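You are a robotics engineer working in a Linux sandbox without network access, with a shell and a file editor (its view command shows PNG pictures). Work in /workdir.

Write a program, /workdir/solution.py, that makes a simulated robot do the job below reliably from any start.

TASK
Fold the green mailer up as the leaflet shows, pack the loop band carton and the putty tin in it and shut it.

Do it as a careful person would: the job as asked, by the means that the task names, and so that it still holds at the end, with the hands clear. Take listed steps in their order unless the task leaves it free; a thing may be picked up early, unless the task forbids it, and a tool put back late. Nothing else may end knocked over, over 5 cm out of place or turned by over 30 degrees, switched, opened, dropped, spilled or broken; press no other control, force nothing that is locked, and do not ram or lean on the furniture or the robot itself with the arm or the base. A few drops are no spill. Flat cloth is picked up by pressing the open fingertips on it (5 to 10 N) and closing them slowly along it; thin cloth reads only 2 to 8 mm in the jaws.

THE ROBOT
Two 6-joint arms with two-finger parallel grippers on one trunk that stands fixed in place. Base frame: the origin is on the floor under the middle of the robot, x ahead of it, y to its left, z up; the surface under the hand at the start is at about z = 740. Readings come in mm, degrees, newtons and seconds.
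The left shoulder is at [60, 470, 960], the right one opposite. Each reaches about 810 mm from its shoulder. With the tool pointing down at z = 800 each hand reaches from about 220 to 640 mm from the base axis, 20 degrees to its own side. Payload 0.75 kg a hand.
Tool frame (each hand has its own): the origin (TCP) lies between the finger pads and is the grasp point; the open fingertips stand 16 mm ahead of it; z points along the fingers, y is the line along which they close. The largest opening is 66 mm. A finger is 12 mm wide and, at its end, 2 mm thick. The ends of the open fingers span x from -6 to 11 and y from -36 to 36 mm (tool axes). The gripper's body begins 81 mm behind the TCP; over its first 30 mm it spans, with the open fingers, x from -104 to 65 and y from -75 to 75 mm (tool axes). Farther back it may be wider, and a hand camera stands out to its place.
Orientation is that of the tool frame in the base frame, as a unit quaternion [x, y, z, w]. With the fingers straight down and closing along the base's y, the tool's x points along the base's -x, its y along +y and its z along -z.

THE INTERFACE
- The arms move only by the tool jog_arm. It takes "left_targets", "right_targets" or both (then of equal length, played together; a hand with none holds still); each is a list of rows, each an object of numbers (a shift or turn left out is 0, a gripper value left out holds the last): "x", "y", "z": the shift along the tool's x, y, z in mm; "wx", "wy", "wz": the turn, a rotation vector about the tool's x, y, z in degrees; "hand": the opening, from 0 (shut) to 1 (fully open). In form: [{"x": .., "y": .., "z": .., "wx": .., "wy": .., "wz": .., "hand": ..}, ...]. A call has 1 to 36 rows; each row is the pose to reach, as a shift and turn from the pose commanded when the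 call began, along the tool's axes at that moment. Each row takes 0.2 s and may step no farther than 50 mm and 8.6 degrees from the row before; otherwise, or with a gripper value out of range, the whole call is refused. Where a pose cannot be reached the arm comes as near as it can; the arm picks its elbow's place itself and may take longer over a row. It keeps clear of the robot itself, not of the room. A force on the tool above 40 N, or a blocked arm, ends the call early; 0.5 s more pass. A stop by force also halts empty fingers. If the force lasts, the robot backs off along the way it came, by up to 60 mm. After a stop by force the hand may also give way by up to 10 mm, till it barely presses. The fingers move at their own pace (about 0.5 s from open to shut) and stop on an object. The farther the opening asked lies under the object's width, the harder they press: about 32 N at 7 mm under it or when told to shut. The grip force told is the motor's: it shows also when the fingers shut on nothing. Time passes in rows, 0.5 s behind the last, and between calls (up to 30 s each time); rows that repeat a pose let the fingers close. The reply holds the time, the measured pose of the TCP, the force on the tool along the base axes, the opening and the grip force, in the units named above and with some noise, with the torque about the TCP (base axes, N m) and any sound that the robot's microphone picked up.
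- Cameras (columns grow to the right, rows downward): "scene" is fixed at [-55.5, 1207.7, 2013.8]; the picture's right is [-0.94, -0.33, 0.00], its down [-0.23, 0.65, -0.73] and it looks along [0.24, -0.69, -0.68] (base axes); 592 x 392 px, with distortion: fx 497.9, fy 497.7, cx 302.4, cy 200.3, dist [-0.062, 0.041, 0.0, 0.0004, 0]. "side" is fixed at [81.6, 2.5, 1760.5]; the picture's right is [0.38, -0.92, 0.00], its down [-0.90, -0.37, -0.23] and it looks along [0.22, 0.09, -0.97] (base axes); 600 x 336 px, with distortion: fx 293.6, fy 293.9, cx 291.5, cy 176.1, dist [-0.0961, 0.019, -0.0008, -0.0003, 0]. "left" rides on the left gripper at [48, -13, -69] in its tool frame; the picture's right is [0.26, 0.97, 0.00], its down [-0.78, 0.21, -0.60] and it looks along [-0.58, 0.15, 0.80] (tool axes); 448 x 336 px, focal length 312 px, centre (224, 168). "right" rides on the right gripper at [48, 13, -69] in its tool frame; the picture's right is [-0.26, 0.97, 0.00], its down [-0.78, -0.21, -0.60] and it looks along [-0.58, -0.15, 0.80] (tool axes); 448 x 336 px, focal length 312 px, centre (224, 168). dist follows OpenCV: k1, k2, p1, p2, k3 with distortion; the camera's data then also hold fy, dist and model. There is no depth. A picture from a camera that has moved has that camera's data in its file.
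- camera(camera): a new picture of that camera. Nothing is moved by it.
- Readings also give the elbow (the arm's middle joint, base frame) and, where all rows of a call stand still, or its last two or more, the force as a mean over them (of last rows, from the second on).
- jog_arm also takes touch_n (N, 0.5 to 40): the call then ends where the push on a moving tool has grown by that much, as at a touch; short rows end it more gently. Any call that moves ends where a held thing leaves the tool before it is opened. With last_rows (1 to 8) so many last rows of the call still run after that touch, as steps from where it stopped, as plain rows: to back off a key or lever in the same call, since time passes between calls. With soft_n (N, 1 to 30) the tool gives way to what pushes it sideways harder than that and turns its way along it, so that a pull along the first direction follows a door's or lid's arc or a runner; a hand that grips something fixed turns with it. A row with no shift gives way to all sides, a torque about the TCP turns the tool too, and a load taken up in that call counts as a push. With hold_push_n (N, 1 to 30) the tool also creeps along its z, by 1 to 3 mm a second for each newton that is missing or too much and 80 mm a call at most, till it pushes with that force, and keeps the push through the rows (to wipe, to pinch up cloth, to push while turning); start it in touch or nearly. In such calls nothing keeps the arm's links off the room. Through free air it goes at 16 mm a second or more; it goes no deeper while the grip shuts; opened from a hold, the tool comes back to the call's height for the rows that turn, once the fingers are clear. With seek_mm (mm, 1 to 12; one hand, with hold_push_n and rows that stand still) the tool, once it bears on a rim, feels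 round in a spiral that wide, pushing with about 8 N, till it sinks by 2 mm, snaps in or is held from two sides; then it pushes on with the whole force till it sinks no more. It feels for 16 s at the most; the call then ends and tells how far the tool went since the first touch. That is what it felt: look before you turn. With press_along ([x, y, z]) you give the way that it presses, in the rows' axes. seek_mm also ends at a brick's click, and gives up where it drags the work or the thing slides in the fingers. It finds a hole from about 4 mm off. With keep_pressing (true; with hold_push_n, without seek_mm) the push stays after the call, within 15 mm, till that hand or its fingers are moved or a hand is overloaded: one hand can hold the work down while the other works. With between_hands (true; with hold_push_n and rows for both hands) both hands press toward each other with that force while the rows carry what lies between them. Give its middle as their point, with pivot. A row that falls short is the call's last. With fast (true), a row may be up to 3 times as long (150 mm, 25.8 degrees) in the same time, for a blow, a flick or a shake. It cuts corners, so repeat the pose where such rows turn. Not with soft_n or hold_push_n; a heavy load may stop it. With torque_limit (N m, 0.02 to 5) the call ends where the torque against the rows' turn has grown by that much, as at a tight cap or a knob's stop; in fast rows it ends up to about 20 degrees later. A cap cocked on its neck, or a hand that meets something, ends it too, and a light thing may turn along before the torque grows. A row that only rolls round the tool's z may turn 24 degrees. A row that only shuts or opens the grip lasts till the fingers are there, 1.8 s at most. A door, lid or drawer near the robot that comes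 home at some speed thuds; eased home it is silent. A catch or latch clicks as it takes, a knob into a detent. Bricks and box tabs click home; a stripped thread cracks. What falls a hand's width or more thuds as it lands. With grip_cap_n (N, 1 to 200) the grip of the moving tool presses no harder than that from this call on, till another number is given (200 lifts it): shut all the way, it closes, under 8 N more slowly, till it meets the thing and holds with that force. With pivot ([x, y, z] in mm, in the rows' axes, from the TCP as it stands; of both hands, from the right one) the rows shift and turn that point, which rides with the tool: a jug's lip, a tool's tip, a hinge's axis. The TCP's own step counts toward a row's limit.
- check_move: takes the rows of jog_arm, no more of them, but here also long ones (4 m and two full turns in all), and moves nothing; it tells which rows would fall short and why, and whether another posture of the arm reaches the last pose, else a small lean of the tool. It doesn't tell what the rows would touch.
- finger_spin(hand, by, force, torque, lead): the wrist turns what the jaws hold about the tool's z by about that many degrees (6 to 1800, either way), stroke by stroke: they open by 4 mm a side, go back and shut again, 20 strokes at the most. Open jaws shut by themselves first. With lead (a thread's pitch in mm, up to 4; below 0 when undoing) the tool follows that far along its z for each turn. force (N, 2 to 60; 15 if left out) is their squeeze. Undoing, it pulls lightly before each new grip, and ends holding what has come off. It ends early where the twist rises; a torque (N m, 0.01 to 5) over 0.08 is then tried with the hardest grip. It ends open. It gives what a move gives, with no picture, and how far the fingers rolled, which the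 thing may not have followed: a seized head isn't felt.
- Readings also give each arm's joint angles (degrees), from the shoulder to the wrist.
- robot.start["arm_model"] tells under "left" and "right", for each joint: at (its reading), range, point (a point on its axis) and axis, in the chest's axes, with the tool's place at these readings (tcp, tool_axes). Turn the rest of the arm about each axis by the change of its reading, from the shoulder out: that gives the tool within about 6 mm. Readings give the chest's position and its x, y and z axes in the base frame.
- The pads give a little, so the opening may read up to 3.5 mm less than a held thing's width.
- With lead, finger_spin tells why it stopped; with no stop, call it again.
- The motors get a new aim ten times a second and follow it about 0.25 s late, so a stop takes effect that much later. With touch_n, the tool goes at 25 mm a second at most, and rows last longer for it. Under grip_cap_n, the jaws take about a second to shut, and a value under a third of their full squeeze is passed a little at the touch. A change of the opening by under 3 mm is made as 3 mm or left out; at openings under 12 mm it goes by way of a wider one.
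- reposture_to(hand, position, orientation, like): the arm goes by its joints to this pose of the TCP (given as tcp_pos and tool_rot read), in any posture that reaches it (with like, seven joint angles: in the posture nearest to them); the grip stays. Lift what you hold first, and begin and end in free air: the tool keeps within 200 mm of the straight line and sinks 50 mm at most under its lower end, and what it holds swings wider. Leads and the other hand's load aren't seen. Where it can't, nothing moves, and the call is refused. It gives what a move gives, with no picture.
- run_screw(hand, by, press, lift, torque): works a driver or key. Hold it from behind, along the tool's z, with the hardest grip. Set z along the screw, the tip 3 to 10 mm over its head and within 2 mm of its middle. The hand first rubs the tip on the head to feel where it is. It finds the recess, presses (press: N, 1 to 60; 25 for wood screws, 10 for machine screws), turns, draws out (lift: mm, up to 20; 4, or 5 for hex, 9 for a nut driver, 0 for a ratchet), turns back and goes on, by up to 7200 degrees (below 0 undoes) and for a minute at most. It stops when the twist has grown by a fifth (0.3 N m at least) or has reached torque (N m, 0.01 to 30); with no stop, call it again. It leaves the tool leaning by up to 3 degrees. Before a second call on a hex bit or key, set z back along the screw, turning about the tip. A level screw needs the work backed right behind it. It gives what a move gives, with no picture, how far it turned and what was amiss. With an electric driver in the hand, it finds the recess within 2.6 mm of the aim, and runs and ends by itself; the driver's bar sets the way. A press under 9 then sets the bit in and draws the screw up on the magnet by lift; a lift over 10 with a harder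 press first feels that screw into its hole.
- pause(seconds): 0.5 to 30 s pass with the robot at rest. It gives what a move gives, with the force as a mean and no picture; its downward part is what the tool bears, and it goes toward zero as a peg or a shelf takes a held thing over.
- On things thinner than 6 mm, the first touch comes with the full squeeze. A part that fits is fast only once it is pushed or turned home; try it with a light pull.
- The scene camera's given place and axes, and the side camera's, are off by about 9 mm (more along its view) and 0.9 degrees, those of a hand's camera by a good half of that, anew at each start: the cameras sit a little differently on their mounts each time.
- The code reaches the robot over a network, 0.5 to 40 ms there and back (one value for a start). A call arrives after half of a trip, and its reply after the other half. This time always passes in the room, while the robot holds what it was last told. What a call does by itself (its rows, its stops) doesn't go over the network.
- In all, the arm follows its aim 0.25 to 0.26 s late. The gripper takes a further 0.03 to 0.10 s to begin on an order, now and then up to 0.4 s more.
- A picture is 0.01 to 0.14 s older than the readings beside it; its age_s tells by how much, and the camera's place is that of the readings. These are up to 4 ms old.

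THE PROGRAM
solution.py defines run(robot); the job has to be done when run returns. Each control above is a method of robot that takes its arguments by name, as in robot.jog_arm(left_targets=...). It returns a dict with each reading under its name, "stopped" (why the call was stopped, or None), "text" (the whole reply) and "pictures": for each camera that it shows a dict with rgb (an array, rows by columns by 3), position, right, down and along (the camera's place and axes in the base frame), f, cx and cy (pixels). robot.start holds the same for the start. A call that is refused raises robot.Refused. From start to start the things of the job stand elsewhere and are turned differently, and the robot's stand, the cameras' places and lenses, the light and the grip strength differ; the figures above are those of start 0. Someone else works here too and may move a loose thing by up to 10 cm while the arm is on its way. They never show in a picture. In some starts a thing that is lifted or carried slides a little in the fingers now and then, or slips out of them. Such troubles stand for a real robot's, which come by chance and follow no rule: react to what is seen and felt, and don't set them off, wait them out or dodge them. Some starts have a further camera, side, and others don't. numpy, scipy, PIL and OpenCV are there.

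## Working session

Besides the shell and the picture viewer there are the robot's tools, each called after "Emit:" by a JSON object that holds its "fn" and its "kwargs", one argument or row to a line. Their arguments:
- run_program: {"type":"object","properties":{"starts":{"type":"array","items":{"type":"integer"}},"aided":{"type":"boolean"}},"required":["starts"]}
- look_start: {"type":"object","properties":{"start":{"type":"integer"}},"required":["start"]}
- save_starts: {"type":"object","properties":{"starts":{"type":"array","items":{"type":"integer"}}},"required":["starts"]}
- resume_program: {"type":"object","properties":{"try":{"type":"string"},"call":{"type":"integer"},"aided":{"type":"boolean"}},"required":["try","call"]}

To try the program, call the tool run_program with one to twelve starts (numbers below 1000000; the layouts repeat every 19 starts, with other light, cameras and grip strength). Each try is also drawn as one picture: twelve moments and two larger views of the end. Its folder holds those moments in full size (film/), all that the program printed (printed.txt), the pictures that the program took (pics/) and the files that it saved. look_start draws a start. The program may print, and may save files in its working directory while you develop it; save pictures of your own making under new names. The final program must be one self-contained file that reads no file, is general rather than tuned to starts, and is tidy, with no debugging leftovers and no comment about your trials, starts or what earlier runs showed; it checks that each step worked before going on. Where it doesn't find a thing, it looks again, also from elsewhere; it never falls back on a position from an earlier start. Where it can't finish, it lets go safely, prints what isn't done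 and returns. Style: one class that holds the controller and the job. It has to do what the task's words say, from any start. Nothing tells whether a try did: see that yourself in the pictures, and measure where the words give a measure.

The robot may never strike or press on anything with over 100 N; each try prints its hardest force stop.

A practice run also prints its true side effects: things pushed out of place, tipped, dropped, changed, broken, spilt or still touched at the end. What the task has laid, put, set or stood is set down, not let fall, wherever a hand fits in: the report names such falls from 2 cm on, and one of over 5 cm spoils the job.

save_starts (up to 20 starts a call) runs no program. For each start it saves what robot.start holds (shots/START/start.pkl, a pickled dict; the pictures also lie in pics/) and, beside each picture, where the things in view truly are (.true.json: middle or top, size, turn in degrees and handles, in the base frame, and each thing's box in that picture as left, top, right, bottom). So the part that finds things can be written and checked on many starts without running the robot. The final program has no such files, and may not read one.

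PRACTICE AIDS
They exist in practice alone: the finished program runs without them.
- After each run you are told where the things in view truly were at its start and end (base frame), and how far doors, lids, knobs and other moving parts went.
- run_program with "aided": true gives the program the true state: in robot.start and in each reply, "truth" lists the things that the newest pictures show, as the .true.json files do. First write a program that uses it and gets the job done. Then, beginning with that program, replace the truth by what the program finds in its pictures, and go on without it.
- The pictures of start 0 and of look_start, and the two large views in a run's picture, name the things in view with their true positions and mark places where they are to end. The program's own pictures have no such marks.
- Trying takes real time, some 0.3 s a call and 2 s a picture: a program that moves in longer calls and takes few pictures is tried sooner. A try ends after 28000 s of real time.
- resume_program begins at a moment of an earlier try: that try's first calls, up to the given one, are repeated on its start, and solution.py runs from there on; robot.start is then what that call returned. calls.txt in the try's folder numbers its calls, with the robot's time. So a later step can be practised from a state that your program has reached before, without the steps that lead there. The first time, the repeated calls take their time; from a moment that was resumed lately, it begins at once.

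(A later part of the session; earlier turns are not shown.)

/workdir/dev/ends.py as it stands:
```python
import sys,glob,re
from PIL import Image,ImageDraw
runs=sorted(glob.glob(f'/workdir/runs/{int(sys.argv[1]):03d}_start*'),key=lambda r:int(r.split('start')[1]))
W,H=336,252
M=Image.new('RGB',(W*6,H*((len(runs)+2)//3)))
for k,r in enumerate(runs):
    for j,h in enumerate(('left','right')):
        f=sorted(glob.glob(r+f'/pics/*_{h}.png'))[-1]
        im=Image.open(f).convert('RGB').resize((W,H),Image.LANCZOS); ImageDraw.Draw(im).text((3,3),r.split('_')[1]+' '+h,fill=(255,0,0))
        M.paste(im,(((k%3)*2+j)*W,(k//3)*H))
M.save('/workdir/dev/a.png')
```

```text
truly, at the start (base frame, mm): green mailer middle [256.0, 30.0, 741.0], turned -66.0 degrees; loop band carton middle [318.0, 348.0, 749.0], turned 154.0 degrees; green mailer inside top [260.0, 31.0, 743.0], turned -66.0 degrees; putty tin middle [349.0, -255.0, 749.0], turned 149.0 degrees; green mailer right outer wall middle [310.0, -89.0, 741.0], turned to 0.0 degrees (shut 90.0, open 0.0); green mailer right wall top middle [324.0, -121.0, 741.0], turned to 0.0 degrees (shut 90.0, open 0.0); green mailer left lid wing middle [380.0, 207.0, 741.0], turned to 0.0 degrees (shut 90.0, open 0.0); green mailer right back ear middle [390.0, -44.0, 741.0], turned to 0.0 degrees (shut 90.0, open 0.0); green mailer right inner wall middle [338.0, -152.0, 741.0], turned to 0.0 degrees (shut 90.0, open 0.0); green mailer tuck flap middle [504.0, 142.0, 741.0], turned to -0.0 degrees (shut 90.0, open 0.0); green mailer lid middle [424.0, 106.0, 741.0], turned to -0.0 degrees (shut 90.0, open 0.0); green mailer right front ear middle [223.0, -120.0, 741.0], turned to -0.0 degrees (shut 90.0, open 0.0); green mailer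 back wall middle [341.0, 68.0, 741.0], turned to -0.0 degrees (shut 90.0, open 0.0); green mailer right lid wing middle [470.0, 5.0, 741.0], turned to 0.0 degrees (shut 90.0, open 0.0); green mailer left back ear middle [289.0, 179.0, 741.0], turned to 0.0 degrees (shut 90.0, open 0.0); thumb nut middle [460.0, 425.0, 747.0], turned 180.0 degrees
truly, at the end (base frame, mm): green mailer middle [398.0, -4.0, 741.0], turned -91.0 degrees; loop band carton middle [400.0, 32.0, 752.0], turned -1.0 degrees; green mailer inside top [402.0, -4.0, 743.0], turned -91.0 degrees; putty tin middle [385.0, -39.0, 752.0], turned 147.0 degrees; thumb nut middle [400.0, 425.0, 747.0], turned 180.0 degrees; thumb nut middle [400.0, 485.0, 747.0], turned 180.0 degrees; thumb nut middle [460.0, 425.0, 747.0], turned 180.0 degrees; thumb nut middle [460.0, 485.0, 747.0], turned 180.0 degrees; cover rail middle [430.0, 554.0, 744.0], turned 0.0 degrees; cover rail middle [430.0, 610.0, 744.0], turned 0.0 degrees; green mailer right wall top middle [396.0, -99.0, 804.0], turned to 91.2 degrees (shut 90.0, open 0.0); green mailer left wall top middle [400.0, 91.0, 804.0], turned to 93.3 degrees (shut 90.0, open 0.0); green mailer right front ear middle [361.0, -98.0, 772.0], turned to 89.5 degrees (shut 90.0, open 0.0); green mailer right outer wall middle [395.0, -103.0, 773.0], turned to 89.6 degrees (shut 90.0, open 0.0); green mailer left outer wall middle [400.0, 94.0, 773.0], turned to 89.6 degrees (shut 90.0, open 0.0); green mailer right inner wall middle [396.0, -96.0, 773.0], turned to 89.2 degrees (shut 90.0, open 0.0)
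truly, parts that move: green mailer right outer wall turns from 90 (shut) to 0 (open) degrees: 0 at the start, -0.1 to 90.4 on the way, 89.6 at the end; green mailer right wall top turns from 90 (shut) to 0 (open) degrees: 0 at the start, 0 to 98.4 on the way, 91.2 at the end; green mailer left lid wing turns from 90 (shut) to 0 (open) degrees: 0 at the start, -29.3 to 93.8 on the way, 89 at the end; green mailer right back ear turns from 90 (shut) to 0 (open) degrees: 0 at the start, -68.6 to 145.5 on the way, 89.6 at the end; green mailer right inner wall turns from 90 (shut) to 0 (open) degrees: 0 at the start, 0 to 112.1 on the way, 89.2 at the end; green mailer tuck flap turns from 90 (shut) to 0 (open) degrees: -0 at the start, -0 to 121.4 on the way, 88.5 at the end; green mailer lid turns from 90 (shut) to 0 (open) degrees: -0 at the start, -4.4 to 91.1 on the way, 91.1 at the end; green mailer right front ear turns from 90 (shut) to 0 (open) degrees: -0 at the start, -69.2 to 140.3 on the way, 89.5 at the end
The mailer is folded, packed and shut.

start 464: the program ran to its end; ended at 838 s after 389 calls; force stops 0; side effects: none; picture: runs/096_start464/film.png
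truly, at the start (base frame, mm): green mailer middle [327.0, 32.0, 741.0], turned -64.0 degrees; loop band carton middle [442.0, 305.0, 749.0], turned 152.0 degrees; green mailer inside top [330.0, 34.0, 743.0], turned -64.0 degrees; putty tin middle [386.0, -280.0, 749.0], turned 50.0 degrees; green mailer right front ear middle [298.0, -118.0, 741.0], turned to -0.0 degrees (shut 90.0, open 0.0); green mailer right wall top middle [399.0, -116.0, 741.0], turned to 0.0 degrees (shut 90.0, open 0.0); green mailer right outer wall middle [383.0, -85.0, 741.0], turned to 0.0 degrees (shut 90.0, open 0.0); green mailer right inner wall middle [414.0, -147.0, 741.0], turned to 0.0 degrees (shut 90.0, open 0.0); green mailer left outer wall middle [270.0, 149.0, 741.0], turned to 0.0 degrees (shut 90.0, open 0.0); green mailer left wall top middle [254.0, 181.0, 741.0], turned to 0.0 degrees (shut 90.0, open 0.0); green mailer left front ear middle [191.0, 102.0, 741.0], turned to -0.0 degrees (shut 90.0, open 0.0); green mailer left inner wall middle [239.0, 211.0, 741.0], turned to 0.0 degrees (shut 90.0, open 0.0); green mailer front wall middle [243.0, -8.0, 741.0], turned to 0.0 degrees (shut 90.0, open 0.0); green mailer left back ear middle [355.0, 182.0, 741.0], turned to 0.0 degrees (shut 90.0, open 0.0); green mailer right back ear middle [463.0, -38.0, 741.0], turned to 0.0 degrees (shut 90.0, open 0.0); green mailer back wall middle [410.0, 73.0, 741.0], turned to -0.0 degrees (shut 90.0, open 0.0)
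truly, at the end (base frame, mm): green mailer middle [413.0, -6.0, 741.0], turned -93.0 degrees; loop band carton middle [418.0, 31.0, 752.0], turned -2.0 degrees; green mailer inside top [417.0, -6.0, 743.0], turned -93.0 degrees; putty tin middle [402.0, -41.0, 752.0], turned 77.0 degrees; thumb nut middle [450.0, 425.0, 747.0], turned 180.0 degrees; thumb nut middle [450.0, 485.0, 747.0], turned 180.0 degrees; thumb nut middle [510.0, 425.0, 747.0], turned 180.0 degrees; thumb nut middle [510.0, 485.0, 747.0], turned 180.0 degrees; cover rail middle [480.0, 554.0, 744.0], turned 0.0 degrees; cover rail middle [480.0, 610.0, 744.0], turned 0.0 degrees; green mailer right wall top middle [409.0, -101.0, 804.0], turned to 90.4 degrees (shut 90.0, open 0.0); green mailer left wall top middle [418.0, 89.0, 804.0], turned to 90.8 degrees (shut 90.0, open 0.0); green mailer right outer wall middle [409.0, -105.0, 773.0], turned to 89.6 degrees (shut 90.0, open 0.0); green mailer right front ear middle [375.0, -100.0, 772.0], turned to 89.5 degrees (shut 90.0, open 0.0); green mailer left front ear middle [383.0, 90.0, 772.0], turned to 89.5 degrees (shut 90.0, open 0.0); green mailer right inner wall middle [409.0, -97.0, 773.0], turned to 89.0 degrees (shut 90.0, open 0.0)
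truly, parts that move: green mailer right front ear turns from 90 (shut) to 0 (open) degrees: -0 at the start, -63.8 to 140.6 on the way, 89.5 at the end; green mailer right wall top turns from 90 (shut) to 0 (open) degrees: 0 at the start, 0 to 98.2 on the way, 90.4 at the end; green mailer right outer wall turns from 90 (shut) to 0 (open) degrees: 0 at the start, -0.1 to 90.4 on the way, 89.6 at the end; green mailer right inner wall turns from 90 (shut) to 0 (open) degrees: 0 at the start, 0 to 110.6 on the way, 89 at the end; green mailer left outer wall turns from 90 (shut) to 0 (open) degrees: 0 at the start, 0 to 90.4 on the way, 89.6 at the end; green mailer left wall top turns from 90 (shut) to 0 (open) degrees: 0 at the start, 0 to 96.9 on the way, 90.8 at the end; green mailer left front ear turns from 90 (shut) to 0 (open) degrees: -0 at the start, -63.8 to 142.8 on the way, 89.5 at the end; green mailer left inner wall turns from 90 (shut) to 0 (open) degrees: 0 at the start, 0 to 107.5 on the way, 88.6 at the end
The mailer is folded, packed and shut.

start 466: the program ran to its end; ended at 842 s after 393 calls; force stops 0; side effects: none; picture: runs/096_start466/film.png
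truly, at the start (base frame, mm): green mailer middle [308.0, -12.0, 741.0], turned -76.0 degrees; loop band carton middle [435.0, 308.0, 749.0], turned 94.0 degrees; green mailer inside top [312.0, -12.0, 743.0], turned -76.0 degrees; putty tin middle [603.0, -268.0, 749.0], turned 78.0 degrees; green mailer right wall top middle [347.0, -173.0, 741.0], turned to 0.0 degrees (shut 90.0, open 0.0); green mailer right inner wall middle [356.0, -206.0, 741.0], turned to 0.0 degrees (shut 90.0, open 0.0); green mailer right outer wall middle [339.0, -139.0, 741.0], turned to 0.0 degrees (shut 90.0, open 0.0); green mailer right back ear middle [426.0, -109.0, 741.0], turned to 0.0 degrees (shut 90.0, open 0.0); green mailer right front ear middle [248.0, -153.0, 741.0], turned to -0.0 degrees (shut 90.0, open 0.0); green mailer left back ear middle [368.0, 128.0, 741.0], turned to 0.0 degrees (shut 90.0, open 0.0); green mailer left inner wall middle [261.0, 181.0, 741.0], turned to 0.0 degrees (shut 90.0, open 0.0); green mailer left wall top middle [269.0, 148.0, 741.0], turned to 0.0 degrees (shut 90.0, open 0.0); green mailer left lid wing middle [462.0, 139.0, 741.0], turned to 0.0 degrees (shut 90.0, open 0.0); green mailer left outer wall middle [277.0, 114.0, 741.0], turned to 0.0 degrees (shut 90.0, open 0.0); green mailer right lid wing middle [514.0, -76.0, 741.0], turned to 0.0 degrees (shut 90.0, open 0.0); green mailer back wall middle [399.0, 10.0, 741.0], turned to -0.0 degrees (shut 90.0, open 0.0)
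truly, at the end (base frame, mm): green mailer middle [403.0, -7.0, 741.0], turned -90.0 degrees; loop band carton middle [404.0, 29.0, 752.0], turned 0.0 degrees; green mailer inside top [407.0, -7.0, 743.0], turned -90.0 degrees; putty tin middle [392.0, -43.0, 752.0], turned 83.0 degrees; thumb nut middle [450.0, 425.0, 747.0], turned 180.0 degrees; thumb nut middle [450.0, 485.0, 747.0], turned 180.0 degrees; thumb nut middle [510.0, 425.0, 747.0], turned 180.0 degrees; thumb nut middle [510.0, 485.0, 747.0], turned 180.0 degrees; cover rail middle [480.0, 554.0, 744.0], turned 0.0 degrees; cover rail middle [480.0, 610.0, 744.0], turned 0.0 degrees; green mailer right wall top middle [404.0, -103.0, 804.0], turned to 90.5 degrees (shut 90.0, open 0.0); green mailer right front ear middle [369.0, -103.0, 772.0], turned to 89.5 degrees (shut 90.0, open 0.0); green mailer right outer wall middle [404.0, -106.0, 773.0], turned to 89.6 degrees (shut 90.0, open 0.0); green mailer left wall top middle [402.0, 88.0, 804.0], turned to 93.1 degrees (shut 90.0, open 0.0); green mailer right inner wall middle [404.0, -99.0, 773.0], turned to 89.3 degrees (shut 90.0, open 0.0); green mailer right lid wing middle [404.0, -95.0, 779.0], turned to 88.5 degrees (shut 90.0, open 0.0)
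truly, parts that move: green mailer right wall top turns from 90 (shut) to 0 (open) degrees: 0 at the start, 0 to 98.3 on the way, 90.5 at the end; green mailer right inner wall turns from 90 (shut) to 0 (open) degrees: 0 at the start, 0 to 110.4 on the way, 89.3 at the end; green mailer right outer wall turns from 90 (shut) to 0 (open) degrees: 0 at the start, -0.1 to 90.4 on the way, 89.6 at the end; green mailer right back ear turns from 90 (shut) to 0 (open) degrees: 0 at the start, -63.4 to 148.1 on the way, 89.6 at the end; green mailer right front ear turns from 90 (shut) to 0 (open) degrees: -0 at the start, -67.6 to 140.2 on the way, 89.5 at the end; green mailer left back ear turns from 90 (shut) to 0 (open) degrees: 0 at the start, -63.4 to 143.1 on the way, 89.6 at the end; green mailer left inner wall turns from 90 (shut) to 0 (open) degrees: 0 at the start, 0 to 108.4 on the way, 86.3 at the end; green mailer left wall top turns from 90 (shut) to 0 (open) degrees: 0 at the start, 0 to 98.4 on the way, 93.1 at the end
The mailer is folded, packed and shut.

start 467: the program ran to its end; ended at 836 s after 397 calls; force stops 0; side effects: none; picture: runs/096_start467/film.png
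truly, at the start (base frame, mm): green mailer middle [296.0, -4.0, 741.0], turned -88.0 degrees; loop band carton middle [330.0, 305.0, 749.0], turned 8.0 degrees; green mailer inside top [300.0, -3.0, 743.0], turned -88.0 degrees; putty tin middle [463.0, -272.0, 749.0], turned -71.0 degrees; green mailer left outer wall middle [290.0, 126.0, 741.0], turned to 0.0 degrees (shut 90.0, open 0.0); green mailer left wall top middle [289.0, 161.0, 741.0], turned to 0.0 degrees (shut 90.0, open 0.0); green mailer left back ear middle [382.0, 123.0, 741.0], turned to 0.0 degrees (shut 90.0, open 0.0); green mailer left inner wall middle [287.0, 195.0, 741.0], turned to 0.0 degrees (shut 90.0, open 0.0); green mailer right outer wall middle [302.0, -134.0, 741.0], turned to 0.0 degrees (shut 90.0, open 0.0); green mailer right wall top middle [303.0, -168.0, 741.0], turned to 0.0 degrees (shut 90.0, open 0.0); green mailer right back ear middle [393.0, -122.0, 741.0], turned to 0.0 degrees (shut 90.0, open 0.0); green mailer left front ear middle [199.0, 115.0, 741.0], turned to -0.0 degrees (shut 90.0, open 0.0); green mailer right inner wall middle [305.0, -203.0, 741.0], turned to 0.0 degrees (shut 90.0, open 0.0); green mailer back wall middle [389.0, 0.0, 741.0], turned to -0.0 degrees (shut 90.0, open 0.0); green mailer right front ear middle [210.0, -130.0, 741.0], turned to -0.0 degrees (shut 90.0, open 0.0); green mailer left lid wing middle [476.0, 115.0, 741.0], turned to 0.0 degrees (shut 90.0, open 0.0)
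truly, at the end (base frame, mm): green mailer middle [402.0, -7.0, 741.0], turned -89.0 degrees; loop band carton middle [404.0, 28.0, 752.0], turned 179.0 degrees; green mailer inside top [406.0, -7.0, 743.0], turned -89.0 degrees; putty tin middle [391.0, -45.0, 752.0], turned -71.0 degrees; thumb nut middle [400.0, 375.0, 747.0], turned -180.0 degrees; thumb nut middle [400.0, 435.0, 747.0], turned -180.0 degrees; thumb nut middle [460.0, 375.0, 747.0], turned -180.0 degrees; thumb nut middle [460.0, 435.0, 747.0], turned -180.0 degrees; cover rail middle [430.0, 504.0, 744.0], turned 0.0 degrees; cover rail middle [430.0, 560.0, 744.0], turned 0.0 degrees; green mailer right wall top middle [403.0, -103.0, 805.0], turned to 90.1 degrees (shut 90.0, open 0.0); green mailer left wall top middle [401.0, 88.0, 804.0], turned to 93.4 degrees (shut 90.0, open 0.0); green mailer right front ear middle [369.0, -103.0, 772.0], turned to 89.5 degrees (shut 90.0, open 0.0); green mailer right outer wall middle [403.0, -106.0, 773.0], turned to 89.6 degrees (shut 90.0, open 0.0); green mailer right inner wall middle [403.0, -99.0, 773.0], turned to 89.3 degrees (shut 90.0, open 0.0); green mailer right lid wing middle [403.0, -95.0, 779.0], turned to 89.0 degrees (shut 90.0, open 0.0)
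truly, parts that move: green mailer left outer wall turns from 90 (shut) to 0 (open) degrees: 0 at the start, -0.1 to 90.4 on the way, 89.6 at the end; green mailer left wall top turns from 90 (shut) to 0 (open) degrees: 0 at the start, -0.1 to 98.4 on the way, 93.4 at the end; green mailer left back ear turns from 90 (shut) to 0 (open) degrees: 0 at the start, -65 to 140.8 on the way, 89.6 at the end; green mailer left inner wall turns from 90 (shut) to 0 (open) degrees: 0 at the start, -0.1 to 109.5 on the way, 85.9 at the end; green mailer right outer wall turns from 90 (shut) to 0 (open) degrees: 0 at the start, -0.1 to 90.4 on the way, 89.6 at the end; green mailer right wall top turns from 90 (shut) to 0 (open) degrees: 0 at the start, 0 to 98.3 on the way, 90.1 at the end; green mailer right back ear turns from 90 (shut) to 0 (open) degrees: 0 at the start, -65 to 148.8 on the way, 89.6 at the end; green mailer left front ear turns from 90 (shut) to 0 (open) degrees: -0 at the start, -62 to 142.5 on the way, 89.5 at the end
The mailer is folded, packed and shut.
```

```bash
cd /workdir; python3 dev/ends.py 96; for d in runs/096_start*; do echo $d $(grep -c reposture $d/calls.txt) $(wc -l < $d/calls.txt) $(cat $d/printed.txt); done; grep -E "^3(5[0-9]|6[0-9]|7[0-9]) " runs/095_start446/log.txt | cut -c1-200
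```

```text
runs/096_start456 6 387 The mailer is folded, packed and shut.
runs/096_start457 4 364 The mailer is folded, packed and shut.
runs/096_start458 8 393 The mailer is folded, packed and shut.
runs/096_start459 6 393 The mailer is folded, packed and shut.
runs/096_start460 4 370 The mailer is folded, packed and shut.
runs/096_start461 6 396 The mailer is folded, packed and shut.
runs/096_start462 6 388 The mailer is folded, packed and shut.
runs/096_start463 6 403 The mailer is folded, packed and shut.
runs/096_start464 6 389 The mailer is folded, packed and shut.
runs/096_start465 4 410 The mailer is folded, packed and shut.
runs/096_start466 6 393 The mailer is folded, packed and shut.
runs/096_start467 8 397 The mailer is folded, packed and shut.
352 look loop band carton 401.47,31.94,743.00,0.00 0.70 T 403,32,752 y180 t0
352 packed -48.92,10.27,3.00 51.39,60.90,22.00
355 look putty tin 592.73,-259.06,740.00,0.00 0.97 T 592,-260,749 y-52 t0
357 peek 591.28,-258.61,740.00,0.00 0.69 grip 592.73,-259.06,740.00,0.00 10 389.78,-39.57,743.00,-0.36 T 592,-260,749 y-52 t0
362 gripped 54.00 21.30
367 packed r -28,-275,40 e 88.0,15.3,0.9 F -6,-3,-1 g50  stopped in row 5 (right hand): the held thing left the tool; the commanded pose is now the measured one @401,-3,741 y0 t0 BW:89.3 FW:89 RBE:89.
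368 carried False -18.54,-238.48,32.04 T 513,-260,749 y-51 t0
374 LOC 400,-3,-0 d 0.4,-0.1,-0.5 sh 0.76 LIW=92(87) RFE=90(0)
377 look putty tin 514.64,-259.54,740.00,0.00 0.96 T 513,-260,749 y-51 t0
377 packed 87.39,-283.56,0.00 143.39,-227.56,19.00
377 AGAIN the putty tin is not packed
379 look putty tin 513.90,-259.63,740.00,0.00 0.94 T 513,-260,749 y-51 t0
```

View /workdir/dev/a.png

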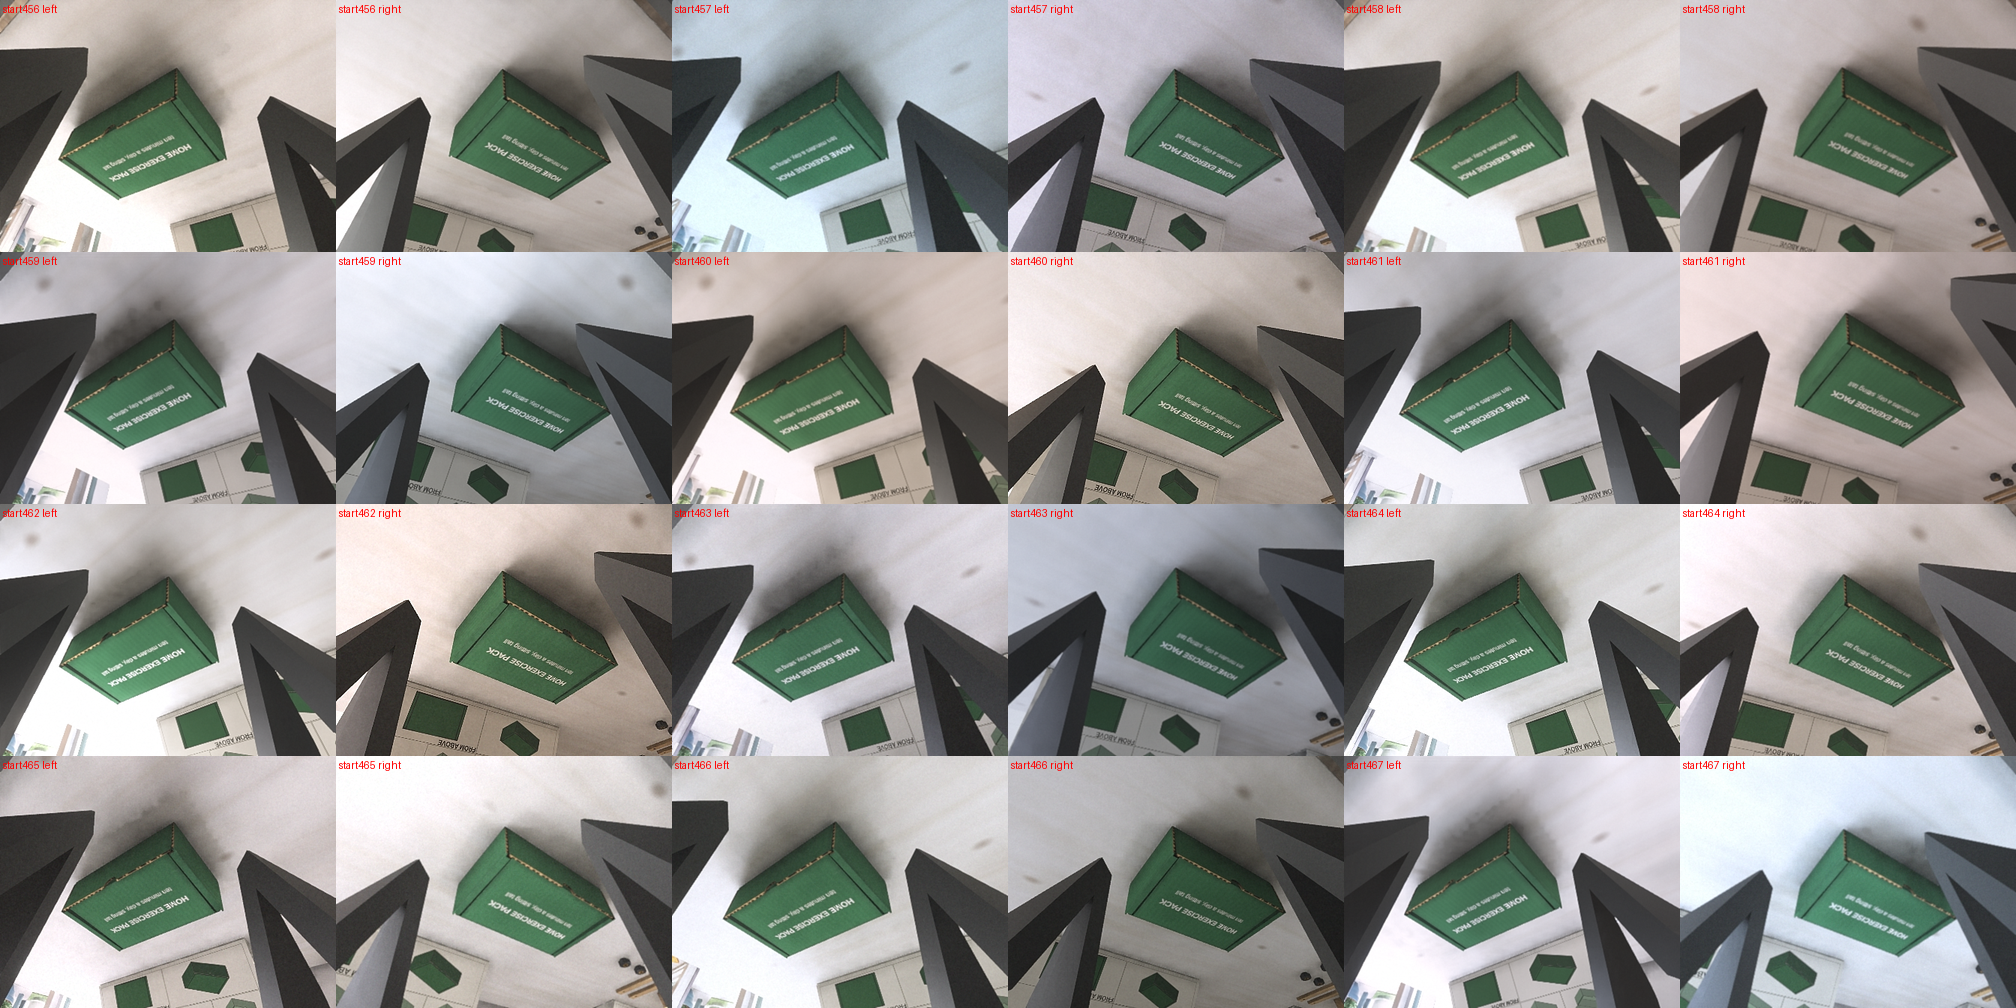

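Emit:
{"fn": "run_program", "kwargs": {
  "starts": [468,469,470,471,472,473,474,484,503,481,482,483]
}}

```text
start 468: the program ran to its end; ended at 854 s after 399 calls; force stops 0; side effects: none; picture: runs/097_start468/film.png
truly, at the start (base frame, mm): green mailer middle [305.0, -42.0, 741.0], turned -105.0 degrees; loop band carton middle [244.0, 296.0, 749.0], turned -20.0 degrees; green mailer inside top [309.0, -43.0, 743.0], turned -105.0 degrees; putty tin middle [368.0, -322.0, 749.0], turned -139.0 degrees; green mailer right back ear middle [362.0, -184.0, 741.0], turned to 0.0 degrees (shut 90.0, open 0.0); green mailer right lid wing middle [455.0, -197.0, 741.0], turned to 0.0 degrees (shut 90.0, open 0.0); green mailer right outer wall middle [271.0, -168.0, 741.0], turned to 0.0 degrees (shut 90.0, open 0.0); green mailer right wall top middle [262.0, -201.0, 741.0], turned to 0.0 degrees (shut 90.0, open 0.0); green mailer right inner wall middle [253.0, -234.0, 741.0], turned to 0.0 degrees (shut 90.0, open 0.0); green mailer back wall middle [395.0, -66.0, 741.0], turned to -0.0 degrees (shut 90.0, open 0.0); green mailer lid middle [483.0, -90.0, 741.0], turned to -0.0 degrees (shut 90.0, open 0.0); green mailer right front ear middle [185.0, -136.0, 741.0], turned to -0.0 degrees (shut 90.0, open 0.0); green mailer left front ear middle [249.0, 100.0, 741.0], turned to -0.0 degrees (shut 90.0, open 0.0); green mailer left outer wall middle [339.0, 83.0, 741.0], turned to 0.0 degrees (shut 90.0, open 0.0); green mailer left wall top middle [348.0, 117.0, 741.0], turned to 0.0 degrees (shut 90.0, open 0.0); green mailer front wall middle [216.0, -18.0, 741.0], turned to 0.0 degrees (shut 90.0, open 0.0)
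truly, at the end (base frame, mm): green mailer middle [399.0, -4.0, 741.0], turned -91.0 degrees; loop band carton middle [402.0, 34.0, 752.0], turned 178.0 degrees; green mailer inside top [403.0, -4.0, 743.0], turned -91.0 degrees; putty tin middle [389.0, -38.0, 752.0], turned -114.0 degrees; thumb nut middle [400.0, 425.0, 747.0], turned 180.0 degrees; thumb nut middle [400.0, 485.0, 747.0], turned 180.0 degrees; thumb nut middle [460.0, 425.0, 747.0], turned 180.0 degrees; thumb nut middle [460.0, 485.0, 747.0], turned 180.0 degrees; cover rail middle [430.0, 554.0, 744.0], turned 0.0 degrees; cover rail middle [430.0, 610.0, 744.0], turned 0.0 degrees; green mailer right wall top middle [398.0, -99.0, 804.0], turned to 91.2 degrees (shut 90.0, open 0.0); green mailer left wall top middle [401.0, 92.0, 805.0], turned to 90.2 degrees (shut 90.0, open 0.0); green mailer right outer wall middle [397.0, -102.0, 773.0], turned to 89.6 degrees (shut 90.0, open 0.0); green mailer right front ear middle [363.0, -98.0, 772.0], turned to 89.5 degrees (shut 90.0, open 0.0); green mailer right inner wall middle [398.0, -95.0, 773.0], turned to 88.8 degrees (shut 90.0, open 0.0); green mailer right lid wing middle [398.0, -91.0, 779.0], turned to 88.3 degrees (shut 90.0, open 0.0)
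truly, parts that move: green mailer right back ear turns from 90 (shut) to 0 (open) degrees: 0 at the start, -62.8 to 150.2 on the way, 89.6 at the end; green mailer right lid wing turns from 90 (shut) to 0 (open) degrees: 0 at the start, 0 to 93.5 on the way, 88.3 at the end; green mailer right outer wall turns from 90 (shut) to 0 (open) degrees: 0 at the start, 0 to 90.4 on the way, 89.6 at the end; green mailer right wall top turns from 90 (shut) to 0 (open) degrees: 0 at the start, 0 to 98.3 on the way, 91.2 at the end; green mailer right inner wall turns from 90 (shut) to 0 (open) degrees: 0 at the start, 0 to 109.8 on the way, 88.8 at the end; green mailer back wall turns from 90 (shut) to 0 (open) degrees: -0 at the start, -0.1 to 157.4 on the way, 91.2 at the end; green mailer lid turns from 90 (shut) to 0 (open) degrees: -0 at the start, -2.2 to 91 on the way, 91 at the end; green mailer right front ear turns from 90 (shut) to 0 (open) degrees: -0 at the start, -64.1 to 140.3 on the way, 89.5 at the end
The mailer is folded, packed and shut.

start 469: the program ran to its end; ended at 842 s after 389 calls; force stops 0; side effects: none; picture: runs/097_start469/film.png
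truly, at the start (base frame, mm): green mailer middle [306.0, 11.0, 741.0], turned -74.0 degrees; loop band carton middle [222.0, 337.0, 749.0], turned -33.0 degrees; green mailer inside top [310.0, 12.0, 743.0], turned -74.0 degrees; putty tin middle [533.0, -242.0, 749.0], turned -162.0 degrees; green mailer left lid wing middle [453.0, 169.0, 741.0], turned to 0.0 degrees (shut 90.0, open 0.0); green mailer left back ear middle [360.0, 154.0, 741.0], turned to 0.0 degrees (shut 90.0, open 0.0); green mailer right wall top middle [352.0, -147.0, 741.0], turned to 0.0 degrees (shut 90.0, open 0.0); green mailer right outer wall middle [342.0, -114.0, 741.0], turned to 0.0 degrees (shut 90.0, open 0.0); green mailer right inner wall middle [362.0, -180.0, 741.0], turned to 0.0 degrees (shut 90.0, open 0.0); green mailer right front ear middle [252.0, -132.0, 741.0], turned to -0.0 degrees (shut 90.0, open 0.0); green mailer left inner wall middle [250.0, 202.0, 741.0], turned to 0.0 degrees (shut 90.0, open 0.0); green mailer left wall top middle [260.0, 170.0, 741.0], turned to 0.0 degrees (shut 90.0, open 0.0); green mailer left outer wall middle [269.0, 136.0, 741.0], turned to 0.0 degrees (shut 90.0, open 0.0); green mailer right back ear middle [428.0, -81.0, 741.0], turned to 0.0 degrees (shut 90.0, open 0.0); green mailer lid middle [483.0, 63.0, 741.0], turned to -0.0 degrees (shut 90.0, open 0.0); green mailer back wall middle [395.0, 37.0, 741.0], turned to -0.0 degrees (shut 90.0, open 0.0)
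truly, at the end (base frame, mm): green mailer middle [403.0, -2.0, 741.0], turned -90.0 degrees; loop band carton middle [407.0, 35.0, 752.0], turned -180.0 degrees; green mailer inside top [407.0, -2.0, 743.0], turned -90.0 degrees; putty tin middle [392.0, -37.0, 752.0], turned -133.0 degrees; thumb nut middle [400.0, 475.0, 747.0], turned 180.0 degrees; thumb nut middle [460.0, 475.0, 747.0], turned 180.0 degrees; thumb nut middle [400.0, 535.0, 747.0], turned 180.0 degrees; thumb nut middle [460.0, 535.0, 747.0], turned 180.0 degrees; cover rail middle [430.0, 604.0, 744.0], turned 0.0 degrees; green mailer right wall top middle [404.0, -97.0, 804.0], turned to 91.0 degrees (shut 90.0, open 0.0); green mailer left wall top middle [403.0, 93.0, 804.0], turned to 93.7 degrees (shut 90.0, open 0.0); cover rail middle [430.0, 660.0, 744.0], turned 0.0 degrees; green mailer right front ear middle [369.0, -97.0, 772.0], turned to 89.5 degrees (shut 90.0, open 0.0); green mailer right outer wall middle [404.0, -101.0, 773.0], turned to 89.6 degrees (shut 90.0, open 0.0); green mailer right inner wall middle [404.0, -94.0, 773.0], turned to 88.6 degrees (shut 90.0, open 0.0); green mailer right lid wing middle [404.0, -90.0, 779.0], turned to 88.7 degrees (shut 90.0, open 0.0)
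truly, parts that move: green mailer left lid wing turns from 90 (shut) to 0 (open) degrees: 0 at the start, -28.8 to 93.2 on the way, 89 at the end; green mailer left back ear turns from 90 (shut) to 0 (open) degrees: 0 at the start, -63.6 to 142.5 on the way, 89.6 at the end; green mailer right wall top turns from 90 (shut) to 0 (open) degrees: 0 at the start, 0 to 98.1 on the way, 91 at the end; green mailer right outer wall turns from 90 (shut) to 0 (open) degrees: 0 at the start, 0 to 90.4 on the way, 89.6 at the end; green mailer right inner wall turns from 90 (shut) to 0 (open) degrees: 0 at the start, 0 to 111.7 on the way, 88.6 at the end; green mailer right front ear turns from 90 (shut) to 0 (open) degrees: -0 at the start, -68.2 to 141.2 on the way, 89.5 at the end; green mailer left inner wall turns from 90 (shut) to 0 (open) degrees: 0 at the start, 0 to 107.1 on the way, 85.6 at the end; green mailer left wall top turns from 90 (shut) to 0 (open) degrees: 0 at the start, 0 to 98.4 on the way, 93.7 at the end
The mailer is folded, packed and shut.

start 470: the program ran to its end; ended at 808 s after 367 calls; force stops 0; side effects: none; picture: runs/097_start470/film.png
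truly, at the start (base frame, mm): green mailer middle [281.0, 88.0, 741.0], turned -109.0 degrees; loop band carton middle [303.0, 402.0, 749.0], turned -133.0 degrees; green mailer inside top [285.0, 87.0, 743.0], turned -109.0 degrees; putty tin middle [317.0, -344.0, 749.0], turned 56.0 degrees; green mailer right back ear middle [328.0, -57.0, 741.0], turned to 0.0 degrees (shut 90.0, open 0.0); green mailer right outer wall middle [239.0, -35.0, 741.0], turned to 0.0 degrees (shut 90.0, open 0.0); green mailer right wall top middle [228.0, -67.0, 741.0], turned to 0.0 degrees (shut 90.0, open 0.0); green mailer right inner wall middle [216.0, -100.0, 741.0], turned to 0.0 degrees (shut 90.0, open 0.0); green mailer left inner wall middle [347.0, 277.0, 741.0], turned to 0.0 degrees (shut 90.0, open 0.0); green mailer left wall top middle [335.0, 244.0, 741.0], turned to 0.0 degrees (shut 90.0, open 0.0); green mailer right lid wing middle [421.0, -77.0, 741.0], turned to 0.0 degrees (shut 90.0, open 0.0); green mailer left outer wall middle [324.0, 211.0, 741.0], turned to 0.0 degrees (shut 90.0, open 0.0); green mailer right front ear middle [155.0, 3.0, 741.0], turned to -0.0 degrees (shut 90.0, open 0.0); green mailer back wall middle [370.0, 58.0, 741.0], turned to -0.0 degrees (shut 90.0, open 0.0); green mailer left back ear middle [408.0, 174.0, 741.0], turned to 0.0 degrees (shut 90.0, open 0.0); green mailer left front ear middle [235.0, 234.0, 741.0], turned to -0.0 degrees (shut 90.0, open 0.0)
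truly, at the end (base frame, mm): green mailer middle [410.0, -7.0, 741.0], turned -90.0 degrees; loop band carton middle [412.0, 29.0, 752.0], turned 0.0 degrees; green mailer inside top [414.0, -7.0, 743.0], turned -90.0 degrees; putty tin middle [399.0, -41.0, 752.0], turned 115.0 degrees; thumb nut middle [400.0, 475.0, 747.0], turned 180.0 degrees; thumb nut middle [460.0, 475.0, 747.0], turned 180.0 degrees; thumb nut middle [400.0, 535.0, 747.0], turned 180.0 degrees; thumb nut middle [460.0, 535.0, 747.0], turned 180.0 degrees; cover rail middle [430.0, 604.0, 744.0], turned 0.0 degrees; green mailer right wall top middle [409.0, -103.0, 805.0], turned to 89.8 degrees (shut 90.0, open 0.0); green mailer left wall top middle [410.0, 88.0, 805.0], turned to 88.3 degrees (shut 90.0, open 0.0); cover rail middle [430.0, 660.0, 744.0], turned 0.0 degrees; green mailer right outer wall middle [409.0, -106.0, 773.0], turned to 89.6 degrees (shut 90.0, open 0.0); green mailer right inner wall middle [409.0, -99.0, 774.0], turned to 89.6 degrees (shut 90.0, open 0.0); green mailer right lid wing middle [410.0, -95.0, 779.0], turned to 88.9 degrees (shut 90.0, open 0.0); green mailer left front ear middle [376.0, 88.0, 772.0], turned to 89.5 degrees (shut 90.0, open 0.0)
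truly, parts that move: green mailer right back ear turns from 90 (shut) to 0 (open) degrees: 0 at the start, -66 to 145.9 on the way, 89.6 at the end; green mailer right outer wall turns from 90 (shut) to 0 (open) degrees: 0 at the start, -0.1 to 90.4 on the way, 89.6 at the end; green mailer right wall top turns from 90 (shut) to 0 (open) degrees: 0 at the start, 0 to 98.5 on the way, 89.8 at the end; green mailer right inner wall turns from 90 (shut) to 0 (open) degrees: 0 at the start, 0 to 110.7 on the way, 89.6 at the end; green mailer left inner wall turns from 90 (shut) to 0 (open) degrees: 0 at the start, 0 to 110.2 on the way, 91.1 at the end; green mailer left wall top turns from 90 (shut) to 0 (open) degrees: 0 at the start, 0 to 98.4 on the way, 88.3 at the end; green mailer right lid wing turns from 90 (shut) to 0 (open) degrees: 0 at the start, 0 to 93.2 on the way, 88.9 at the end; green mailer left outer wall turns from 90 (shut) to 0 (open) degrees: 0 at the start, -0.1 to 90.4 on the way, 89.6 at the end
The mailer is folded, packed and shut.

start 471: the program ran to its end; ended at 885 s after 417 calls; force stops 0; side effects: none; picture: runs/097_start471/film.png
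truly, at the start (base frame, mm): green mailer middle [256.0, 21.0, 741.0], turned -109.0 degrees; loop band carton middle [217.0, 363.0, 749.0], turned -98.0 degrees; green mailer inside top [260.0, 20.0, 743.0], turned -109.0 degrees; putty tin middle [345.0, -275.0, 749.0], turned -106.0 degrees; green mailer left inner wall middle [320.0, 210.0, 741.0], turned to 0.0 degrees (shut 90.0, open 0.0); green mailer left wall top middle [309.0, 177.0, 741.0], turned to 0.0 degrees (shut 90.0, open 0.0); green mailer left outer wall middle [298.0, 144.0, 741.0], turned to 0.0 degrees (shut 90.0, open 0.0); green mailer left back ear middle [382.0, 108.0, 741.0], turned to 0.0 degrees (shut 90.0, open 0.0); green mailer right back ear middle [303.0, -124.0, 741.0], turned to 0.0 degrees (shut 90.0, open 0.0); green mailer left front ear middle [208.0, 166.0, 741.0], turned to -0.0 degrees (shut 90.0, open 0.0); green mailer back wall middle [344.0, -9.0, 741.0], turned to -0.0 degrees (shut 90.0, open 0.0); green mailer right outer wall middle [214.0, -102.0, 741.0], turned to 0.0 degrees (shut 90.0, open 0.0); green mailer left lid wing middle [467.0, 66.0, 741.0], turned to 0.0 degrees (shut 90.0, open 0.0); green mailer right wall top middle [203.0, -135.0, 741.0], turned to 0.0 degrees (shut 90.0, open 0.0); green mailer right lid wing middle [396.0, -143.0, 741.0], turned to 0.0 degrees (shut 90.0, open 0.0); green mailer right inner wall middle [192.0, -167.0, 741.0], turned to 0.0 degrees (shut 90.0, open 0.0)
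truly, at the end (base frame, mm): green mailer middle [406.0, -4.0, 741.0], turned -91.0 degrees; loop band carton middle [409.0, 34.0, 752.0], turned 179.0 degrees; green mailer inside top [410.0, -4.0, 743.0], turned -91.0 degrees; putty tin middle [398.0, -38.0, 752.0], turned -81.0 degrees; thumb nut middle [400.0, 425.0, 747.0], turned 180.0 degrees; thumb nut middle [400.0, 485.0, 747.0], turned 180.0 degrees; thumb nut middle [460.0, 425.0, 747.0], turned 180.0 degrees; thumb nut middle [460.0, 485.0, 747.0], turned 180.0 degrees; cover rail middle [430.0, 554.0, 744.0], turned 0.0 degrees; cover rail middle [430.0, 610.0, 744.0], turned 0.0 degrees; green mailer right wall top middle [405.0, -99.0, 804.0], turned to 91.2 degrees (shut 90.0, open 0.0); green mailer left wall top middle [408.0, 92.0, 804.0], turned to 93.4 degrees (shut 90.0, open 0.0); green mailer right outer wall middle [405.0, -102.0, 773.0], turned to 89.6 degrees (shut 90.0, open 0.0); green mailer right inner wall middle [405.0, -95.0, 773.0], turned to 88.2 degrees (shut 90.0, open 0.0); green mailer right lid wing middle [405.0, -91.0, 779.0], turned to 89.0 degrees (shut 90.0, open 0.0); green mailer left front ear middle [374.0, 92.0, 772.0], turned to 89.5 degrees (shut 90.0, open 0.0)
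truly, parts that move: green mailer left inner wall turns from 90 (shut) to 0 (open) degrees: 0 at the start, -0.1 to 110.9 on the way, 86 at the end; green mailer left wall top turns from 90 (shut) to 0 (open) degrees: 0 at the start, -0.1 to 98.2 on the way, 93.4 at the end; green mailer left outer wall turns from 90 (shut) to 0 (open) degrees: 0 at the start, -0.1 to 90.4 on the way, 89.6 at the end; green mailer left back ear turns from 90 (shut) to 0 (open) degrees: 0 at the start, -61.2 to 140.7 on the way, 89.6 at the end; green mailer right back ear turns from 90 (shut) to 0 (open) degrees: 0 at the start, -61.2 to 148.1 on the way, 89.6 at the end; green mailer left front ear turns from 90 (shut) to 0 (open) degrees: -0 at the start, -71.7 to 142.5 on the way, 89.5 at the end; green mailer back wall turns from 90 (shut) to 0 (open) degrees: -0 at the start, -0 to 156.9 on the way, 91.1 at the end; green mailer right outer wall turns from 90 (shut) to 0 (open) degrees: 0 at the start, -0.1 to 90.4 on the way, 89.6 at the end
The mailer is folded, packed and shut.

start 472: the program ran to its end; ended at 836 s after 383 calls; force stops 0; side effects: none; picture: runs/097_start472/film.png
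truly, at the start (base frame, mm): green mailer middle [311.0, -11.0, 741.0], turned -88.0 degrees; loop band carton middle [234.0, 358.0, 749.0], turned -5.0 degrees; green mailer inside top [315.0, -11.0, 743.0], turned -88.0 degrees; putty tin middle [430.0, -255.0, 749.0], turned 87.0 degrees; green mailer left outer wall middle [307.0, 119.0, 741.0], turned to 0.0 degrees (shut 90.0, open 0.0); green mailer left wall top middle [306.0, 154.0, 741.0], turned to 0.0 degrees (shut 90.0, open 0.0); green mailer left back ear middle [399.0, 114.0, 741.0], turned to 0.0 degrees (shut 90.0, open 0.0); green mailer left inner wall middle [305.0, 188.0, 741.0], turned to 0.0 degrees (shut 90.0, open 0.0); green mailer left front ear middle [216.0, 109.0, 741.0], turned to -0.0 degrees (shut 90.0, open 0.0); green mailer back wall middle [404.0, -8.0, 741.0], turned to -0.0 degrees (shut 90.0, open 0.0); green mailer right outer wall middle [314.0, -141.0, 741.0], turned to 0.0 degrees (shut 90.0, open 0.0); green mailer right wall top middle [315.0, -176.0, 741.0], turned to 0.0 degrees (shut 90.0, open 0.0); green mailer left lid wing middle [493.0, 105.0, 741.0], turned to 0.0 degrees (shut 90.0, open 0.0); green mailer right inner wall middle [316.0, -210.0, 741.0], turned to 0.0 degrees (shut 90.0, open 0.0); green mailer right back ear middle [406.0, -131.0, 741.0], turned to 0.0 degrees (shut 90.0, open 0.0); green mailer front wall middle [218.0, -13.0, 741.0], turned to 0.0 degrees (shut 90.0, open 0.0)
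truly, at the end (base frame, mm): green mailer middle [403.0, -11.0, 741.0], turned -89.0 degrees; loop band carton middle [405.0, 25.0, 752.0], turned -179.0 degrees; green mailer inside top [407.0, -11.0, 743.0], turned -89.0 degrees; putty tin middle [394.0, -48.0, 752.0], turned 88.0 degrees; thumb nut middle [400.0, 425.0, 747.0], turned 180.0 degrees; thumb nut middle [400.0, 485.0, 747.0], turned 180.0 degrees; thumb nut middle [460.0, 425.0, 747.0], turned 180.0 degrees; thumb nut middle [460.0, 485.0, 747.0], turned 180.0 degrees; cover rail middle [430.0, 554.0, 744.0], turned 0.0 degrees; cover rail middle [430.0, 610.0, 744.0], turned 0.0 degrees; green mailer right wall top middle [405.0, -106.0, 805.0], turned to 90.1 degrees (shut 90.0, open 0.0); green mailer left wall top middle [401.0, 84.0, 804.0], turned to 93.7 degrees (shut 90.0, open 0.0); green mailer right front ear middle [370.0, -107.0, 772.0], turned to 89.5 degrees (shut 90.0, open 0.0); green mailer right outer wall middle [405.0, -110.0, 773.0], turned to 89.6 degrees (shut 90.0, open 0.0); green mailer right inner wall middle [405.0, -103.0, 773.0], turned to 89.4 degrees (shut 90.0, open 0.0); green mailer right lid wing middle [405.0, -99.0, 779.0], turned to 88.9 degrees (shut 90.0, open 0.0)
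truly, parts that move: green mailer left outer wall turns from 90 (shut) to 0 (open) degrees: 0 at the start, 0 to 90.4 on the way, 89.6 at the end; green mailer left wall top turns from 90 (shut) to 0 (open) degrees: 0 at the start, 0 to 95.6 on the way, 93.7 at the end; green mailer left back ear turns from 90 (shut) to 0 (open) degrees: 0 at the start, -61.1 to 143.3 on the way, 89.6 at the end; green mailer left inner wall turns from 90 (shut) to 0 (open) degrees: 0 at the start, 0 to 108.3 on the way, 85.7 at the end; green mailer left front ear turns from 90 (shut) to 0 (open) degrees: -0 at the start, -59.7 to 142.3 on the way, 89.5 at the end; green mailer back wall turns from 90 (shut) to 0 (open) degrees: -0 at the start, -0.1 to 156.9 on the way, 91 at the end; green mailer right outer wall turns from 90 (shut) to 0 (open) degrees: 0 at the start, -0.1 to 90.4 on the way, 89.6 at the end; green mailer right wall top turns from 90 (shut) to 0 (open) degrees: 0 at the start, 0 to 98.2 on the way, 90.1 at the end
The mailer is folded, packed and shut.

start 473: the program ran to its end; ended at 881 s after 411 calls; force stops 0; side effects: none; picture: runs/097_start473/film.png
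truly, at the start (base frame, mm): green mailer middle [337.0, 22.0, 741.0], turned -129.0 degrees; loop band carton middle [335.0, 343.0, 749.0], turned -140.0 degrees; green mailer inside top [341.0, 20.0, 743.0], turned -129.0 degrees; putty tin middle [423.0, -277.0, 749.0], turned -29.0 degrees; green mailer left front ear middle [343.0, 175.0, 741.0], turned to -0.0 degrees (shut 90.0, open 0.0); green mailer right outer wall middle [256.0, -79.0, 741.0], turned to 0.0 degrees (shut 90.0, open 0.0); green mailer right wall top middle [234.0, -106.0, 741.0], turned to 0.0 degrees (shut 90.0, open 0.0); green mailer front wall middle [265.0, 80.0, 741.0], turned to 0.0 degrees (shut 90.0, open 0.0); green mailer right inner wall middle [213.0, -133.0, 741.0], turned to 0.0 degrees (shut 90.0, open 0.0); green mailer right back ear middle [332.0, -131.0, 741.0], turned to 0.0 degrees (shut 90.0, open 0.0); green mailer left outer wall middle [419.0, 124.0, 741.0], turned to 0.0 degrees (shut 90.0, open 0.0); green mailer left wall top middle [441.0, 151.0, 741.0], turned to 0.0 degrees (shut 90.0, open 0.0); green mailer right front ear middle [189.0, -16.0, 741.0], turned to -0.0 degrees (shut 90.0, open 0.0); green mailer left inner wall middle [462.0, 177.0, 741.0], turned to 0.0 degrees (shut 90.0, open 0.0); green mailer back wall middle [410.0, -36.0, 741.0], turned to -0.0 degrees (shut 90.0, open 0.0); green mailer right lid wing middle [413.0, -180.0, 741.0], turned to 0.0 degrees (shut 90.0, open 0.0)
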